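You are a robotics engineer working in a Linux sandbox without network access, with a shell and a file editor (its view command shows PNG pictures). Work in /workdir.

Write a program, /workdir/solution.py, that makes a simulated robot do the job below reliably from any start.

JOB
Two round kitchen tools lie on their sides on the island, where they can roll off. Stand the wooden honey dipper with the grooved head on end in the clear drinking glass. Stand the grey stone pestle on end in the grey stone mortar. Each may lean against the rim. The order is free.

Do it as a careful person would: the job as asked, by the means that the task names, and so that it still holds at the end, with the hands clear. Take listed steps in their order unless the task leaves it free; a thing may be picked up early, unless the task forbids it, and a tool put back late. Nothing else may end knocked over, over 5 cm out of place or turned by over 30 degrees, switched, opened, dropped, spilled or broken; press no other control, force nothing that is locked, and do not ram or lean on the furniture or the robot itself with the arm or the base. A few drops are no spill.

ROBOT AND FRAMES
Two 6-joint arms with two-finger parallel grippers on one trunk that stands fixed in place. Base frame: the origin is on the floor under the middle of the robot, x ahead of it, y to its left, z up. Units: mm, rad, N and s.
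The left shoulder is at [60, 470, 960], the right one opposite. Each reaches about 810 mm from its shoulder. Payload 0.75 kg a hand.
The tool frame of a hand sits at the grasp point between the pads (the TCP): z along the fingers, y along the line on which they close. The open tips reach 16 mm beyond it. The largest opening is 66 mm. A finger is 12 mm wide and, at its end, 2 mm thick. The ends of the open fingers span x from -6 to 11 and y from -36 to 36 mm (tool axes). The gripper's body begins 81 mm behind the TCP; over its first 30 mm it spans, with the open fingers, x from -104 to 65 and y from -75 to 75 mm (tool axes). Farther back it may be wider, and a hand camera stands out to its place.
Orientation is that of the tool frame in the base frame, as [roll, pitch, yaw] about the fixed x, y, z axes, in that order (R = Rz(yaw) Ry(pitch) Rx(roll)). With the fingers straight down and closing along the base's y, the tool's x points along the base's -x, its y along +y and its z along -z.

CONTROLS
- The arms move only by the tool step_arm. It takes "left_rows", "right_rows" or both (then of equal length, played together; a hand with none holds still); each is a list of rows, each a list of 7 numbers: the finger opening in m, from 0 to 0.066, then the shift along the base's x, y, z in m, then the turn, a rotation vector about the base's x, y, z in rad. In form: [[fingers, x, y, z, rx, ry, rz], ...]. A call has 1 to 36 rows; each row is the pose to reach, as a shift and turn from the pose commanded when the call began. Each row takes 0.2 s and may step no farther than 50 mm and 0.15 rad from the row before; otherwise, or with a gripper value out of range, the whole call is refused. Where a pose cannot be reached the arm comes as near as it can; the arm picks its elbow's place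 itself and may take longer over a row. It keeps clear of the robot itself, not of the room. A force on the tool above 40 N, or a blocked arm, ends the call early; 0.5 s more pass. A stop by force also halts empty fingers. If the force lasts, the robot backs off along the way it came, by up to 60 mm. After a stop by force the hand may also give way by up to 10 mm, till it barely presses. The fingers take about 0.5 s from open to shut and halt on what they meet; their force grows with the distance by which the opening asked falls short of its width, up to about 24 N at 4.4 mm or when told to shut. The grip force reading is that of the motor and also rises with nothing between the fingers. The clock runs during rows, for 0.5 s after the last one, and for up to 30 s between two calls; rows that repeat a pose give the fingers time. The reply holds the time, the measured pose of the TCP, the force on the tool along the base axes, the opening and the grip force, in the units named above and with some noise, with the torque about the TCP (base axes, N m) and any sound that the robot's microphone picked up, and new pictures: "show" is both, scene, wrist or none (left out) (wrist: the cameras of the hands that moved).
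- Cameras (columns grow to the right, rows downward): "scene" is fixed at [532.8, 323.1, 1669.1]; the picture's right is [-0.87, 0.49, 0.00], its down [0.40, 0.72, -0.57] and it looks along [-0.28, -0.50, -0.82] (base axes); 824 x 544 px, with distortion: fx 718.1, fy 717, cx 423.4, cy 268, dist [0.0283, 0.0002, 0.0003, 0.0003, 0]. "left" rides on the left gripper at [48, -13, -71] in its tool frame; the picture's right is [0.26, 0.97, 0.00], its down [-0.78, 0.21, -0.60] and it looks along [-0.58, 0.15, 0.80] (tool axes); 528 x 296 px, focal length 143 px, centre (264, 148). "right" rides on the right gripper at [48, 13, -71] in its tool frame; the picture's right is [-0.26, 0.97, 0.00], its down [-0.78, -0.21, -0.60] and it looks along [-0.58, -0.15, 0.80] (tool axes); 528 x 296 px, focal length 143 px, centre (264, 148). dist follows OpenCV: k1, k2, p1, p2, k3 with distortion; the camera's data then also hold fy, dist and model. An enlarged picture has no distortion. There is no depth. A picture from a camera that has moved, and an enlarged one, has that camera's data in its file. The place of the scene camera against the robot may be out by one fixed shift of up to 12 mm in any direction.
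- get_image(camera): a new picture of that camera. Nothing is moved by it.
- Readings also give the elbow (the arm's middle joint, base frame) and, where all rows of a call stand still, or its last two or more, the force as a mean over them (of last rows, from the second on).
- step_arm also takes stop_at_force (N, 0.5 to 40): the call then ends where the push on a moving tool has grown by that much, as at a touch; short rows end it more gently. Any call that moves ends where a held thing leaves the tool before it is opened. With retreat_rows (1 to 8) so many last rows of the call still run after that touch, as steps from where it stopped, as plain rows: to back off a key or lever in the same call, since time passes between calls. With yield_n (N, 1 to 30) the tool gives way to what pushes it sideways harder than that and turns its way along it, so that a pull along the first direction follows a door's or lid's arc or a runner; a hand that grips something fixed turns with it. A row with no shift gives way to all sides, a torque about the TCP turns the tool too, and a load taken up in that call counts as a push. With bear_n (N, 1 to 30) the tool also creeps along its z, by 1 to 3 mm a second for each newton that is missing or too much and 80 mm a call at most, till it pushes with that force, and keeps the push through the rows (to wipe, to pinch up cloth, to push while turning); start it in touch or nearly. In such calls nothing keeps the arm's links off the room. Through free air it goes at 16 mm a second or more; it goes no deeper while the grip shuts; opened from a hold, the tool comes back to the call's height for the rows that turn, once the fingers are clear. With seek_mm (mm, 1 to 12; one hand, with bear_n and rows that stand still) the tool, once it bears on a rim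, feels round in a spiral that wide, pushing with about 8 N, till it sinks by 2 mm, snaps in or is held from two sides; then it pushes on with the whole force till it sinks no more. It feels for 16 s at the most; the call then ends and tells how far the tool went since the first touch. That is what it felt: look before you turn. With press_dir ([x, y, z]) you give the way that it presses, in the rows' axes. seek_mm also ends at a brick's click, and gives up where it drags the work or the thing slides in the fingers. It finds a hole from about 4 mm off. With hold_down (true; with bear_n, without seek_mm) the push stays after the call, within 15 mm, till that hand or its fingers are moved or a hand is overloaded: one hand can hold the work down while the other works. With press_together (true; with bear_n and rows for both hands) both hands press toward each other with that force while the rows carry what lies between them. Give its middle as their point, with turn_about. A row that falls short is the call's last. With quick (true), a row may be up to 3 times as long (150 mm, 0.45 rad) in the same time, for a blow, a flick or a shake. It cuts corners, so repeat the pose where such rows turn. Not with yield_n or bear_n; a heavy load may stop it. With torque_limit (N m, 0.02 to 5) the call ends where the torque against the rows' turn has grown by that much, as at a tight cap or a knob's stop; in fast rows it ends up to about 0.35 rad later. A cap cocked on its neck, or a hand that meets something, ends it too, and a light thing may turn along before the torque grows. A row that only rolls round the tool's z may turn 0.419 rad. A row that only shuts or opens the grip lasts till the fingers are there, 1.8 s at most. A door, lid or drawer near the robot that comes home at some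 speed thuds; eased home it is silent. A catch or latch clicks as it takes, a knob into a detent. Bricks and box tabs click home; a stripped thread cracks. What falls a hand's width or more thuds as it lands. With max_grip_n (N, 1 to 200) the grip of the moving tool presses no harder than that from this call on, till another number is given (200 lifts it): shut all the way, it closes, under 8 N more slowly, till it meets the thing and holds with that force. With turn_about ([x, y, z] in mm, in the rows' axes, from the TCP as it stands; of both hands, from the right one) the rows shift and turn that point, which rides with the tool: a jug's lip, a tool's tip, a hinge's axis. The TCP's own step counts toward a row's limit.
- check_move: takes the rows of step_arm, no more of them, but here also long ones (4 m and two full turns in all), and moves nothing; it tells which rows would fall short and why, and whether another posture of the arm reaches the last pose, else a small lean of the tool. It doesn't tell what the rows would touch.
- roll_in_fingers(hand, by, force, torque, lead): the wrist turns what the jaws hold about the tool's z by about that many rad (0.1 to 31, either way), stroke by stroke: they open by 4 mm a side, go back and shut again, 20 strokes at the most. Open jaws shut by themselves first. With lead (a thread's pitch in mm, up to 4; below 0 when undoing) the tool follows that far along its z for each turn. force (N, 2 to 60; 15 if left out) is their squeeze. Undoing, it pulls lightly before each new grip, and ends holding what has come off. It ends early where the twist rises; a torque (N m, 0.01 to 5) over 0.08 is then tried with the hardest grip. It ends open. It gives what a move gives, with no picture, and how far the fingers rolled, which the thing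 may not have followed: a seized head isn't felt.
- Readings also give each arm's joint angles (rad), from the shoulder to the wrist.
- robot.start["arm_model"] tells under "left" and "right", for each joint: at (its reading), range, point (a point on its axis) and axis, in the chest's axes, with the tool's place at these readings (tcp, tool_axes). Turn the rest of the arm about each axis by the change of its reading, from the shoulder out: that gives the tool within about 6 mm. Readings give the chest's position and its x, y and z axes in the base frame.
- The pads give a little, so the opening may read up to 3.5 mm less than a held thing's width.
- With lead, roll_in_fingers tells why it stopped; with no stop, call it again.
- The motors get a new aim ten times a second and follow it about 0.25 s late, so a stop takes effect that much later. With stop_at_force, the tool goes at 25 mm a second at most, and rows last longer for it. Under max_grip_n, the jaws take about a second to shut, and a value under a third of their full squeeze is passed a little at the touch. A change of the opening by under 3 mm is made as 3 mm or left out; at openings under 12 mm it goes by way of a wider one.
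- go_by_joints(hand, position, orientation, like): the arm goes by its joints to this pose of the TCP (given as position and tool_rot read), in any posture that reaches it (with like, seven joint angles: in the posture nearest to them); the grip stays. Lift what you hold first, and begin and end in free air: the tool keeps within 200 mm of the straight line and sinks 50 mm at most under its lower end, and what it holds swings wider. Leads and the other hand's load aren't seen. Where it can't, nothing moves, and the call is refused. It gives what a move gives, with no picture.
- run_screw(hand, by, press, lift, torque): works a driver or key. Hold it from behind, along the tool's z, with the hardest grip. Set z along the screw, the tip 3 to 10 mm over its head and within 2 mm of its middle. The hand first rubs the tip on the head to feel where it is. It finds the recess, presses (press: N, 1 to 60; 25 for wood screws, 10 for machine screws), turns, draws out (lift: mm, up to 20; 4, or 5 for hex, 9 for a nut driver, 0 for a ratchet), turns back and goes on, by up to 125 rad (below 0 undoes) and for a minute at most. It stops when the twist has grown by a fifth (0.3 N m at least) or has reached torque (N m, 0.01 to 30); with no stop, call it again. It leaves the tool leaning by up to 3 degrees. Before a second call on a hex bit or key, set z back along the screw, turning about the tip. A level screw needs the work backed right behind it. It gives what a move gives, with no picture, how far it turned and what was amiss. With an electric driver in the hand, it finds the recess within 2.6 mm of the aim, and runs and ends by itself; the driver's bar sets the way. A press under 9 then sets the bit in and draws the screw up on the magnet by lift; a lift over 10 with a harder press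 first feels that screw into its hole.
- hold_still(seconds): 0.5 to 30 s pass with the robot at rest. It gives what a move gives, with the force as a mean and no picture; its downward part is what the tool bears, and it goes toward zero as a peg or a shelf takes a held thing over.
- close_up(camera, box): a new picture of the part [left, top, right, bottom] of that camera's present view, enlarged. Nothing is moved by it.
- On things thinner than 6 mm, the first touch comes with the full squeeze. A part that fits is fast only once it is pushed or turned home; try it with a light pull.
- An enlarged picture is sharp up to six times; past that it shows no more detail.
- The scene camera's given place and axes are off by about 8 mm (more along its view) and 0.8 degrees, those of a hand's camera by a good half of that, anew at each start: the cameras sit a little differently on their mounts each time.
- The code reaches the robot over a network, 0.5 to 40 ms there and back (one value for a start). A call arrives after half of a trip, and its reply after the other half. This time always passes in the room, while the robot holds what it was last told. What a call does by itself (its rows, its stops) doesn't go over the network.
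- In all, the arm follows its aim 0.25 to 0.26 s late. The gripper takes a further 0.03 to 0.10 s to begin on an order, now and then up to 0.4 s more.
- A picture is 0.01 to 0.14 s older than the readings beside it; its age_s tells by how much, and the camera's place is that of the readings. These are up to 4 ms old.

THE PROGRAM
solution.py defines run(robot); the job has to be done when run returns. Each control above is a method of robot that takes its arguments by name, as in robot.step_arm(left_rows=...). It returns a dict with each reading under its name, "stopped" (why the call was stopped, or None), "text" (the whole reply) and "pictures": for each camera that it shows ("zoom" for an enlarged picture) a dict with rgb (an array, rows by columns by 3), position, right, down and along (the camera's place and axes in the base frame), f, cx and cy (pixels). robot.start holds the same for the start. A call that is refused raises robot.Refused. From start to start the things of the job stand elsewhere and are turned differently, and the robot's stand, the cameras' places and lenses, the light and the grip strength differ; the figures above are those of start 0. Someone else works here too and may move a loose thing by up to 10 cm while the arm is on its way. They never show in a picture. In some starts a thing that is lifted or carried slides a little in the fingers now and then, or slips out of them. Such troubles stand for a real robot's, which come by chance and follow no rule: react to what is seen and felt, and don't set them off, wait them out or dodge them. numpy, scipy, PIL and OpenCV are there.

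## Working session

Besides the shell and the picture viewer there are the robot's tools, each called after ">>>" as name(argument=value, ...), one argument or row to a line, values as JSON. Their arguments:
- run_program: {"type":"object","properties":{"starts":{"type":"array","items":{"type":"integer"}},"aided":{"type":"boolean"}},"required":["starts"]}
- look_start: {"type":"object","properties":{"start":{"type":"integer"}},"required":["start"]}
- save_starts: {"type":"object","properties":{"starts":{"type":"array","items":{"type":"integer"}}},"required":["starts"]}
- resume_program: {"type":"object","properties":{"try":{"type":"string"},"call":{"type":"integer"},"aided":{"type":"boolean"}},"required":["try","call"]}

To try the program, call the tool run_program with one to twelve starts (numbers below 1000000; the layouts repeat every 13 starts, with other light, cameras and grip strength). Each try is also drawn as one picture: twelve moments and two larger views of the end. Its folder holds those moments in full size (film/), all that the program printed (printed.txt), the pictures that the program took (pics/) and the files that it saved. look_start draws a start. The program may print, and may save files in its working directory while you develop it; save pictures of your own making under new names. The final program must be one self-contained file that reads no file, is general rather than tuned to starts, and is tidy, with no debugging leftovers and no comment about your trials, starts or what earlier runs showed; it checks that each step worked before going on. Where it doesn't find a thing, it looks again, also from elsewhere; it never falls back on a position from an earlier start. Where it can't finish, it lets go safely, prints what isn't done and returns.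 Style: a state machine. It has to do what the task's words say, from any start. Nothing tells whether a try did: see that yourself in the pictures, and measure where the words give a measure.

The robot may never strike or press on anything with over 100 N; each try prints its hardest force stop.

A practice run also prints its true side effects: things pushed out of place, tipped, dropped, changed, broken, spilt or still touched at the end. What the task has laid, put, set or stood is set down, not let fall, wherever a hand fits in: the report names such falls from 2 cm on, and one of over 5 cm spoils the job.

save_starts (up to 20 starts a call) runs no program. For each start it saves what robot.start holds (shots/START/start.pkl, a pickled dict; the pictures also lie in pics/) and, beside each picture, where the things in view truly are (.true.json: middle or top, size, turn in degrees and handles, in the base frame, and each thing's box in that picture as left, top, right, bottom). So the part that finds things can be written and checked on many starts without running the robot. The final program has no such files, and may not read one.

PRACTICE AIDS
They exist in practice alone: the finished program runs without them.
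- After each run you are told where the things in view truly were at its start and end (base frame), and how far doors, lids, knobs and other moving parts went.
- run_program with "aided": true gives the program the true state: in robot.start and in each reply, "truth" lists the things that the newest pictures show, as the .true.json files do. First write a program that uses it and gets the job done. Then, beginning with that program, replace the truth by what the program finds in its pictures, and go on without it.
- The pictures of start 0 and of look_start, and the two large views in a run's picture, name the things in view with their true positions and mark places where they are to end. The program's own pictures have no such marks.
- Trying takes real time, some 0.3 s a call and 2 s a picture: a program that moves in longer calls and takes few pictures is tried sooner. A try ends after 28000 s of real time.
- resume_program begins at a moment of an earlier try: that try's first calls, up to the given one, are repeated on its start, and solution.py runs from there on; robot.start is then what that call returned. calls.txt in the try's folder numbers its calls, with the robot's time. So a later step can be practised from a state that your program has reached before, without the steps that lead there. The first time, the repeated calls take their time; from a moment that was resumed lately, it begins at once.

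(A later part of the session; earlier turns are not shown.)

View /workdir/m.png

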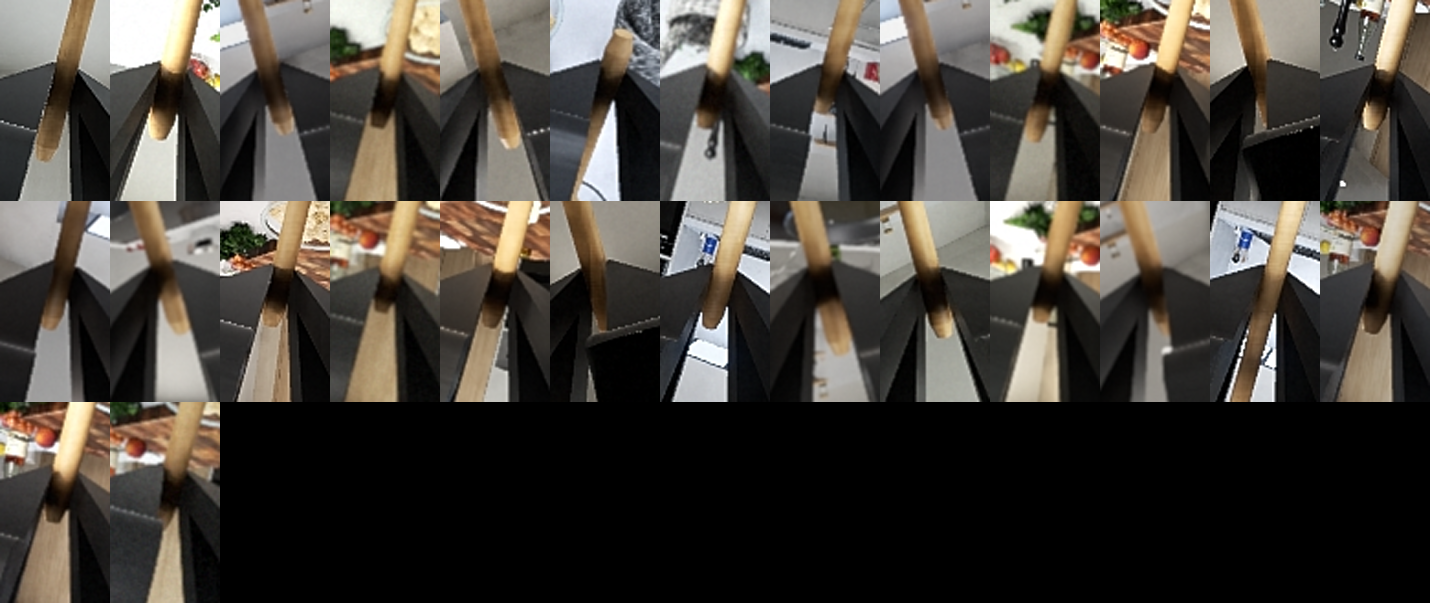

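```bash
cd /workdir && cat src/p0_head.py && cat src/p1_vision.py
```

```text
"""Stand the honey dipper in the glass and the pestle in the mortar, each head down.

Lengths are in mm and angles in rad; places are in the base frame unless said otherwise.
"""
from collections import Counter
from dataclasses import dataclass, replace
from functools import cached_property
from itertools import product

import cv2
import numpy as np
from scipy.spatial.transform import Rotation

TABLE = 900.0
UP = np.array([0.0, 0.0, 1.0])
PAD = np.array([3.0, 0.0, 0.0])
WIDEST = 66.0


@dataclass(frozen=True)
class Pot:
    """A round vessel; heights are over the island's top."""
    name: str
    radius: float
    bore: float
    height: float
    floor: float
    clear: bool


@dataclass(frozen=True)
class Rod:
    """A round tool; its profile lists (distance from the head's tip, radius)."""
    name: str
    pot: Pot
    length: float
    profile: tuple
    wooden: bool
    grips: tuple
    gaps: tuple
    lean: float

    def radius(self, s):
        return np.interp(s, *zip(*self.profile))

    @property
    def head(self):
        return max(self.profile, key=lambda ball: ball[1])

    def middle(self, line):
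        return line.at(self.length / 2)

    def balls(self, line, count=7):
        """Rows of x, y, z, radius that fill the rod."""
        s = np.linspace(self.head[0] - 6, self.profile[-1][0], count)
        return np.column_stack([line.at(s), self.radius(s) + 2])


GLASS = Pot("glass", radius=39.5, bore=36.0, height=92.0, floor=11.0, clear=True)
MORTAR = Pot("mortar", radius=64.5, bore=51.0, height=90.0, floor=24.0, clear=False)
DIPPER = Rod("honey dipper", GLASS, 140.0, wooden=True, grips=(114.0, 122.0), gaps=(48.0, 26.0), lean=0.31,
             profile=((6.5, 6.5), (13.4, 10.3), (20.5, 11.7), (28.2, 10.2), (37.0, 6.5),
                      (44.5, 3.3), (136.0, 4.2)))
PESTLE = Rod("pestle", MORTAR, 151.0, wooden=False, grips=(100.0, 112.0), gaps=(66.0, 46.0), lean=0.38,
             profile=((17.5, 18.3), (24.0, 19.2), (78.0, 12.6), (139.0, 13.2)))
RODS = (PESTLE, DIPPER)


# ---------------------------------------------------------------- geometry

def unit(v):
    return v / np.linalg.norm(v, axis=-1, keepdims=True)


def dot(a, b):
    return np.sum(a * b, axis=-1, keepdims=True)


def vec(*parts):
    return np.stack(np.broadcast_arrays(*parts), axis=-1).astype(float)


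def level(yaw):
    return vec(np.cos(yaw), np.sin(yaw), 0.0)


def flat(v):
    return v * [1.0, 1.0, 0.0]


def size(v):
    return np.linalg.norm(v, axis=-1)


def bearing(v):
    return np.arctan2(v[..., 1], v[..., 0])


def wrap(angle):
    return (angle + np.pi) % (2 * np.pi) - np.pi


def about(axis, angle):
    """Rotation matrices about the x (0), y (1) or z (2) axis."""
    i, j = (axis + 1) % 3, (axis + 2) % 3
    m = np.zeros(np.shape(angle) + (3, 3))
    m[..., axis, axis] = 1.0
    m[..., i, i] = m[..., j, j] = np.cos(angle)
    m[..., j, i] = np.sin(angle)
    m[..., i, j] = -np.sin(angle)
    return m


def frame(first, second):
    """Axes as columns: along first, toward second, and across both."""
    second = unit(second - dot(second, first) * first)
    first = np.broadcast_to(first, second.shape)
    return np.stack([first, second, np.cross(first, second)], axis=-1)


def turned(rotvec):
    return Rotation.from_rotvec(rotvec).as_matrix()


def turn_between(start, end):
    return Rotation.from_matrix(end @ np.swapaxes(start, -1, -2)).as_rotvec()


def apply(rot, v):
    return np.einsum("...ij,...j->...i", rot, v)


@dataclass
class Line:
    """Where a rod is: the tip of its head, and the direction from there to the handle's end."""
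    tip: np.ndarray
    axis: np.ndarray

    def at(self, s):
        return self.tip + np.asarray(s)[..., None] * self.axis

    def shifted(self, by):
        return Line(self.tip + by, self.axis)


@dataclass
class Pose:
    """A tool frame, or an array of them: the origin (the TCP) and the axes as columns."""
    at: np.ndarray
    rot: np.ndarray

    def __getitem__(self, index):
        return Pose(self.at[index], self.rot[index])

    def to_base(self, points):
        origin = self.at if self.at.ndim == 1 else self.at[..., None, :]
        return points @ np.swapaxes(self.rot, -1, -2) + origin

    def carrying(self, line):
        return Line(self.at + apply(self.rot, line.tip), apply(self.rot, line.axis))

    def own(self, line):
        return Line((line.tip - self.at) @ self.rot, line.axis @ self.rot)

    def shifted(self, by):
        return Pose(self.at + by, self.rot)


def lying(rod, x, y, yaw, rise=0.0, pitch=0.0):
    """A rod resting on its head and its handle's end, middle at x, y, head toward yaw."""
    (s0, r0), (s1, r1) = rod.head, rod.profile[-1]
    slope = (r1 - r0) / (s1 - s0)
    axis = unit(vec(-np.cos(yaw), -np.sin(yaw), slope + pitch))
    middle = vec(x, y, TABLE + r0 + slope * (rod.length / 2 - s0) + rise)
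    return Line(middle - axis * rod.length / 2, axis)


# ---------------------------------------------------------------- vision

MAP_STEP = 2.0
MAP_X = np.arange(170.0, 800.0, MAP_STEP)
MAP_Y = np.arange(-640.0, 600.0, MAP_STEP)
ISLAND_FROM = 240.0
SEEN = 0.55


def blur(image, sigma):
    return cv2.GaussianBlur(image, (0, 0), max(sigma, 0.3))


def ramp(value, low, high):
    return np.clip((value - low) / (high - low), 0.0, 1.0)


def disc(diameter):
    return cv2.getStructuringElement(cv2.MORPH_ELLIPSE, (int(diameter) | 1,) * 2)


def lookup(image, pixels, outside=np.nan):
    pixels = np.clip(pixels, -9, 9999).astype(np.float32)
    return cv2.remap(image, pixels, None, cv2.INTER_LINEAR, borderValue=(outside,) * 4)


class View:
    """One picture with its camera, which truly sits `shift` away from its given place."""

    def __init__(self, picture, shift=0.0):
        self.rgb = np.asarray(picture["rgb"], np.float32)
        self.eye = np.asarray(picture["position"], float) + shift
        self.axes = np.array([picture[k] for k in ("right", "down", "along")], float)
        self.focal = np.array([picture["f"], picture.get("fy", picture["f"])], float)
        self.centre = np.array([picture["cx"], picture["cy"]], float) - 0.5
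        self.bulge = picture.get("dist", [0.0])[0]
        self.extent = np.array(self.rgb.shape[1::-1])

    def project(self, points):
        local = (points - self.eye) @ self.axes.T
        slopes = local[..., :2] / np.maximum(local[..., 2:], 1.0)
        if self.bulge:
            slopes = slopes * (1 + self.bulge * dot(slopes, slopes))
        return slopes * self.focal + self.centre

    def shows(self, points):
        pixels = self.project(points)
        return ((pixels > 1) & (pixels < self.extent - 2)).all(axis=-1)

    def scale(self, point):
        """Pixels per mm at a point."""
        return self.focal[0] / max((point - self.eye) @ self.axes[2], 40.0)

    def sample(self, image, points, outside=np.nan):
        return lookup(image, self.project(points), outside)

    def from_above(self, image, height):
        """The image laid on the map grid, at a height over the island."""
        return self.sample(image, vec(MAP_X[:, None], MAP_Y, TABLE + height), outside=0.0)

    @cached_property
    def balanced(self):
        """Colours relative to the white of the island's top."""
        pixels = self.rgb[::3, ::3].reshape(-1, 3)
        pale = pixels.min(axis=1)
        return self.rgb / np.maximum(np.median(pixels[pale >= np.percentile(pale, 82)], axis=0), 1)

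    @cached_property
    def light(self):
        return self.balanced.mean(axis=2)

    @cached_property
    def colourful(self):
        smooth = blur(self.balanced, 0.8)
        return np.ptp(smooth, axis=2) / (smooth.max(axis=2) + smooth.min(axis=2) + 0.25)

    @cached_property
    def wood(self):
        r, g, b = cv2.split(blur(self.balanced, 0.5))
        hue = (g - b) / np.maximum(r - b, 0.01)
        return (np.sqrt(ramp((r - b) / (r + b + 0.25), 0.02, 0.36))
                * ramp(hue, 0.15, 0.35) * ramp(hue, 1.3, 1.0))

    def speckle(self, scale):
        """Grey texture as fine as the pestle's, running in all directions."""
        fine = max(0.55, 0.25 * scale)
        image = blur(np.log(self.light + 0.12), fine)
        image = image - blur(image, 3 * fine)
        gx, gy = np.gradient(image)
        xx, xy, yy = (blur(m, max(1.2, 0.7 * scale)) for m in (gx * gx, gx * gy, gy * gy))
        least = (xx + yy) / 2 - np.sqrt(((xx - yy) / 2) ** 2 + xy ** 2)
        energy = np.sqrt(np.maximum(least, 0)) * fine
        grain = np.percentile(energy[self.light > 0.6], 25)
        full = max(np.percentile(energy, 97), 6 * grain, 0.006)
        rough = cv2.erode(blur(ramp(energy, 1.5 * grain, 0.7 * full), fine), disc(max(3, 2.2 * scale)))
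        return rough * ramp(self.colourful, 0.22, 0.12)

    def dark_lines(self, scale):
        """Lines as thin as the glass's rim, darker than both their sides."""
        around = cv2.morphologyEx(blur(self.light, 0.5), cv2.MORPH_CLOSE, disc(max(5, 6 * scale)))
        return np.sqrt(ramp((around - blur(self.light, 0.5)) / (around + 0.1), 0.03, 0.5))


def optimise(quality, spread, bands, pull=0.004, crowd=160, rounds=22):
    """Differential evolution around zero, from wide to narrow bands.

    quality(offsets, band) gives rows of outline contrasts (NaN where unseen). Returns the best
    offsets and the share of their outline that the picture bears out."""
    rng = np.random.default_rng(0)
    spread = np.asarray(spread, float)

    def merit(z, band):
        contrast = quality(z * spread, band)
        seen = np.isfinite(contrast).sum(axis=1) + 0.15 * contrast.shape[1]
        return np.nansum(np.tanh(2 * contrast), axis=1) / seen - pull * (z * z).sum(axis=1)

    z = rng.normal(size=(12 * crowd, len(spread)))
    z[0] = 0.0
    z = z[np.argsort(-merit(z, bands[0]))[:crowd]]
    for band in bands:
        z[crowd // 2:] += rng.normal(size=z[crowd // 2:].shape) * 0.08
        merits = merit(z, band)
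        for _ in range(rounds):
            leaders = z[np.argsort(-merits)[rng.integers(crowd // 6, size=crowd)]]
            trial = z + 0.5 * (leaders - z) + 0.7 * (rng.permutation(z) - rng.permutation(z))
            gained = merit(trial, band)
            better = gained > merits
            z[better], merits[better] = trial[better], gained[better]
        order = np.argsort(-merits)
        z = z[order]
    best = z[:1] * spread
    contrast = quality(best, bands[-2])[0]
    return best[0], np.mean(contrast > 0.15) / (max(np.isfinite(contrast).mean(), 0.3) + 0.05)


class Contrast:
    """Reads how much more of a feature lies just inside an outline than just outside."""

    def __init__(self, view, feature, near):
        self.view, self.feature, self.scale, self.blurred = view, feature, view.scale(near), {}

    def read(self, points, band):
        if band not in self.blurred:
            self.blurred[band] = blur(self.feature, 0.5 * band * self.scale)
        return self.view.sample(self.blurred[band], points)

    def across(self, points, normals, band, room=np.inf):
        step = max(band, 0.8 / self.scale)
        return (self.read(points - normals * np.minimum(step, room), band)
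                - self.read(points + normals * step, band))


def rod_outline(rod, line, eye):
    """Points of the rods' silhouettes, their outward normals, the radius at each, and which of
    them lie in line with the head."""
    (first, _), (widest, radius), (last, _) = rod.profile[0], rod.head, rod.profile[-1]
    knots, shaft = np.linspace(first, widest + 10, 12), np.linspace(widest + 10, last, 21)
    round_head = np.pi + np.linspace(-1, 1, 22) * (1.9 if rod.wooden else 1.6)
    angle = np.concatenate([round_head, np.repeat([np.pi / 2, -np.pi / 2], 21), np.linspace(-1.25, 1.25, 10)])
    slant = size(np.cross(line.axis, unit(line.at(widest) - eye)))[:, None]
    outermost = np.argmax((slant * np.cos(round_head))[..., None] * knots + rod.radius(knots), axis=-1)
    s = np.hstack([knots[outermost], np.tile([*shaft, *shaft, *[last] * 10], (len(slant), 1))])
    centres = line.tip[:, None] + s[..., None] * line.axis[:, None]
    sight = unit(centres - eye)
    side = unit(np.cross(line.axis[:, None], sight))
    normals = np.cos(angle)[:, None] * np.cross(sight, side) + np.sin(angle)[:, None] * side
    radii = rod.radius(s)
    merged = (np.arange(len(angle)) >= 22) & (np.hypot((s - widest) * slant, radii) < radius)
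    return centres + radii[..., None] * normals, normals, radii[..., None], merged


def fit_rod(view, rod, place, spread, hidden=None, widest=6.0):
    """Fits place(*offsets), a Line, to the rod's outline; hidden(points) masks what is covered."""
    near = place(*np.zeros(len(spread))).at(rod.length * 0.6)
    feature = view.wood if rod.wooden else view.speckle(view.scale(near))
    contrast = Contrast(view, feature, near)

    def quality(offsets, band):
        points, normals, radii, merged = rod_outline(rod, place(*offsets.T), view.eye)
        return np.where(merged if hidden is None else merged | hidden(points), np.nan,
                        contrast.across(points, normals, band, radii))

    bands = (widest, 2.0, 0.8) if rod.wooden else (widest, 3.0, 1.5)
    offsets, support = optimise(quality, spread, bands)
    return place(*offsets), support


def fit_lying(view, rod, line, spread, hidden=None):
    """Refines a lying rod; spread is for its place, yaw, height and pitch."""
    (x, y, _), yaw = rod.middle(line), bearing(-line.axis)
    fitted, support = fit_rod(view, rod, lambda dx, dy, dyaw, rise, pitch:
                              lying(rod, x + dx, y + dy, yaw + dyaw, rise, pitch),
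                              (spread[0], *spread), hidden)
    return lying(rod, *rod.middle(fitted)[:2], bearing(-fitted.axis)), support


def fit_pot(view, pot, place, spread, hidden=None):
    """Refines the middle of a pot's rim: a dark line for the glass, a far edge for the mortar."""
    middle = vec(place[0], place[1], TABLE + pot.height)
    arc = np.pi if pot.clear else 1.85
    normals = level(bearing(middle - view.eye) + np.linspace(-arc, arc, 72, endpoint=False))
    feature = view.dark_lines(view.scale(middle)) if pot.clear else ramp(view.light, 1.0, 0.3)
    contrast = Contrast(view, feature, middle)

    def quality(offsets, band):
        radius = pot.radius - (1.2 if pot.clear else 0.0) + offsets[:, 2, None, None]
        points = (middle + offsets * [1, 1, 0])[:, None] + radius * normals
        if pot.clear:
            sides = (contrast.read(points + normals * side * (2 * band + 3), band) for side in (-1, 1))
            values = (contrast.read(points, band) - sum(sides) / 2) * max(1.0, band / 1.5)
        else:
            values = contrast.across(points, normals, band)
        return values if hidden is None else np.where(hidden(points), np.nan, values)

    offsets, support = optimise(quality, (spread, spread, 1.0), (5.0, 2.0, 1.0), crowd=90)
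    return middle + offsets * [1, 1, 0], support


def finger_outline(gap):
    """The corners of the finger on the tool's +y side, as a hand camera sees them."""
    return np.array([(27.4, 42.7, -78.3), (8.0, 3.2, 15.0), (8.0, 0.0, 15.0), (-0.9, 0.0, 15.0),
                     (-24.6, 6.3, -51.0)]) + [0, gap / 2, 0]


def fit_mount(view, pose, gap):
    """How far a hand camera sits off its given place (tool axes), by its fingers' edges."""
    points, normals = [], []
    for side in (-1, 1):
        corners = finger_outline(gap) * [1, side, 1]
        for i, steps in ((0, np.linspace(0.45, 0.98, 12)), (2, np.linspace(0.1, 0.9, 4)),
                         (3, np.linspace(0.02, 0.8, 14))):
            edge = corners[i] + steps[:, None] * (corners[i + 1] - corners[i])
            du, dv = unit(np.diff(view.project(pose.to_base(edge[[0, -1]])), axis=0)[0])
            points += list(edge)
            normals += [(-side * dv, side * du)] * len(steps)
    points, normals, images = np.array(points), np.array(normals), {}

    def quality(offsets, band):
        if band not in images:
            images[band] = blur(np.log(view.light + 0.1), 0.5 + 0.4 * band)
        pixels = view.project(pose.to_base(points - offsets[:, None]))
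        outer, inner = (lookup(images[band], pixels + normals * band * way) for way in (1, -1))
        return 0.7 * np.maximum(outer - inner, 0.3 * (inner - outer))

    shift, support = optimise(quality, (4.0, 4.0, 4.0), (5.0, 2.5, 1.2), crowd=60, rounds=14)
    return shift if support > SEEN else np.zeros(3)


def behind_fingers(view, pose, gap, sides=(-1, 1)):
    """A test for the points that these fingers cover in their own camera's picture."""
    mask = np.zeros(view.rgb.shape[:2], np.float32)
    for side in sides:
        rest = [(-50, gap / 2 + 10, -100), (-50, 200, -100), (15, 200, -60), (27, gap / 2 + 25, -38)]
        corners = np.vstack([finger_outline(gap)[1:], rest]) * [1, side, 1]
        cv2.fillPoly(mask, [view.project(pose.to_base(corners)).round().astype(np.int32)], 1.0)
    return lambda points: view.sample(blur(mask, 1.0), points) > 0.2


def behind_wall(eye, rim, pot):
    """A test for the points that a stone pot's wall covers."""
    def hidden(points):
        share = (rim[2] - points[..., 2:]) / (eye[2] - points[..., 2:])
        radii = [size(flat(points + (eye - points) * share * k - rim)) for k in (0.0, 0.5, 1.0)]
        return (share[..., 0] > 0) & (np.min(radii, 0) < pot.radius + 3) & (np.max(radii, 0) > pot.bore)
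    return hidden


def fit_held(view, rod, pose, gap, held):
    """Refines a gripped rod, in tool axes, from the hand's own picture."""
    s, up = (PAD - held.tip) @ held.axis, UP @ pose.rot
    droop = 0.0 if rod.wooden else wrap(np.arctan2(up[0], up[2]) - np.arctan2(held.axis[0], held.axis[2]))

    def place(slide, sink, pivot, aside, twist):
        axis = apply(about(2, twist) @ about(1, pivot + droop / 2), held.axis)
        return Line(held.at(s) + vec(0, aside, sink) - axis * np.asarray(s + slide)[..., None], axis)

    covered = behind_fingers(view, pose, gap, [np.sign((view.eye - pose.at) @ pose.rot[:, 1])])
    spread = ((2.5, 2.0, 0.02, 1.0, 0.02) if rod.wooden else
              (5.0 if held.axis[0] < 0 else 1.0, 4.0, 0.15 + abs(droop) / 3, 1.0, 0.02))
    line, support = fit_rod(view, rod, lambda *offsets: pose.carrying(place(*offsets)), spread,
                            lambda points: covered(points) & ((points - pose.at) @ pose.rot[:, 0] < 12), 3.0)
    return pose.own(line), support


def fit_hanging(view, rod, pose, held, hidden):
    """Refines a gripped rod, in tool axes, from afar; it may have swung between the pads."""
    line, s = pose.carrying(held), (PAD - held.tip) @ held.axis
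    swung = np.cross(pose.rot[:, 1], line.axis)

    def place(dx, dy, dz, pivot, sway):
        axis = unit(line.axis + np.multiply.outer(pivot, swung) + np.multiply.outer(sway, pose.rot[:, 1]))
        return Line(line.at(s) + vec(dx, dy, dz) - axis * s, axis)

    line, support = fit_rod(view, rod, place, (9.0, 9.0, 1.0, 0.12, 0.04), hidden)
    return pose.own(line), support


def fit_standing(view, rod, rim):
    """Fits a rod that stands head down in its pot."""
    pot, (s, radius) = rod.pot, rod.head
    head = rim + UP * (pot.floor - pot.height + s)

    def place(dx, dy, dz, lean_x, lean_y):
        offset = vec(dx, dy, 0)
        offset = offset * np.minimum(1, (pot.bore - radius) / (size(offset)[..., None] + 0.1))
        axis = unit(vec(np.clip(lean_x, -1.3, 1.3), np.clip(lean_y, -1.3, 1.3), 1))
        return Line(head + offset + vec(0, 0, dz) - axis * s, axis)

    return fit_rod(view, rod, place, (12.0, 12.0, 1.5, 0.4, 0.4),
                   None if pot.clear else behind_wall(view.eye, rim, pot))


def island_edge(view):
    """The x at which the island's white top begins."""
    light = view.sample(view.light, vec(MAP_X[:120, None], MAP_Y, TABLE))
    steps = np.nan_to_num(light[4:] - light[:-4]).sum(axis=1)
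    return MAP_X[steps.argmax() + 2]


def clutter_gaps(view, known):
    """A map of distances to tall things, apart from the known ones (rows of x, y, top, radius)."""
    odd = np.maximum(ramp(view.colourful, 0.07, 0.12), ramp(view.light, 0.3, 0.2))
    odd = cv2.morphologyEx(odd, cv2.MORPH_CLOSE, disc(17))
    tall = np.min([view.sample(odd, vec(MAP_X[:, None], MAP_Y, TABLE + height), outside=2.0)
                   for height in (25.0, 50.0, 75.0)], axis=0)
    tall = (tall > 0.5) & (MAP_X[:, None] > np.where(tall > 1.5, 660, 480))
    for x, y, _, radius in known:
        tall &= np.hypot(MAP_X[:, None] - x, MAP_Y - y) > radius + 35
    tall = cv2.morphologyEx(tall.astype(np.uint8), cv2.MORPH_OPEN, disc(7))
    return cv2.distanceTransform(1 - tall, cv2.DIST_L2, 5).clip(0, 500) * MAP_STEP - 28


def peaks(score, count):
    """The map places of the highest separate peaks, with their cells."""
    score = np.where(MAP_X[:, None] > ISLAND_FROM, score, -1.0).astype(np.float32)
    found = []
    for _ in range(count):
        i, j = np.unravel_index(score.argmax(), score.shape)
        found.append((MAP_X[i], MAP_Y[j], (i, j)))
        cv2.circle(score, (int(j), int(i)), int(60 / MAP_STEP), -1.0, -1)
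    return found


def match(image, mask):
    return cv2.filter2D(image, -1, (mask / mask.sum()).astype(np.float32))


def template_grid():
    steps = np.arange(-100, 101, MAP_STEP)
    return np.meshgrid(steps, steps, indexing="ij")


def stone_map(view, height):
    light = view.from_above(view.light, height)
    white = blur(cv2.dilate(blur(light, 2.0), np.ones((61, 61))), 15.0)
    shade = light / (white + 0.05)
    return (ramp(shade, 0.9, 0.55) * ramp(view.from_above(view.colourful, height), 0.2, 0.1),
            ramp(shade, 0.55, 0.8) * ramp(light, 0.4, 0.6))


def guess_rods(view, rod, count=3):
    """Likely places of a lying rod anywhere in the picture, best first."""
    height = rod.head[1] * 0.8
    stone, marble = stone_map(view, height)
    feature = view.from_above(view.wood, height) if rod.wooden else stone
    gx, gy = template_grid()
    yaws = np.linspace(-np.pi, np.pi, 48, endpoint=False)
    scores = []
    for yaw in yaws:
        s = rod.length / 2 - gx * np.cos(yaw) - gy * np.sin(yaw)
        core = np.clip(s, rod.profile[0][0], rod.profile[-1][0])
        side = gy * np.cos(yaw) - gx * np.sin(yaw)
        gap = np.hypot(s - core, side) - rod.radius(core)
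        border = (gap > 4) & (gap < 16)
        halves = np.minimum(match(feature, (gap < 0) & (s < 50)), match(feature, (gap < 0) & (s > 50)))
        flanks = np.maximum(match(feature, border & (side > 0)), match(feature, border & (side < 0)))
        scores.append(halves - 0.35 * flanks - 0.5 * match(feature, border) + 0.3 * match(marble, border))
    best = np.argmax(scores, axis=0)
    return [lying(rod, x, y, yaws[best[cell]]) for x, y, cell in peaks(np.max(scores, axis=0), count)]


def guess_pots(view, pot, count=3):
    """Likely places of a pot anywhere in the picture, best first."""
    stone, marble = stone_map(view, pot.height)
    gap = np.hypot(*template_grid()) - pot.radius
    if pot.clear:
        lines = view.from_above(view.dark_lines(view.scale(vec(450, 0, TABLE))), pot.height)
        score = (match(lines, abs(gap + 1) < 1.6) - 0.7 * match(lines, abs(abs(gap) - 9) < 4)
                 + 0.3 * match(marble, gap < -5))
    else:
        light = view.from_above(view.light, pot.height)
        rough = ramp(blur(abs(light - blur(light, 2.0)), 2.0) / (blur(light, 2.0) + 0.1), 0.01, 0.06)
        score = match(stone * rough, gap < 0) - 0.6 * match(stone * rough, abs(gap - 12) < 8)
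    return [vec(x, y, TABLE + pot.height) for x, y, _ in peaks(score, count)]
```

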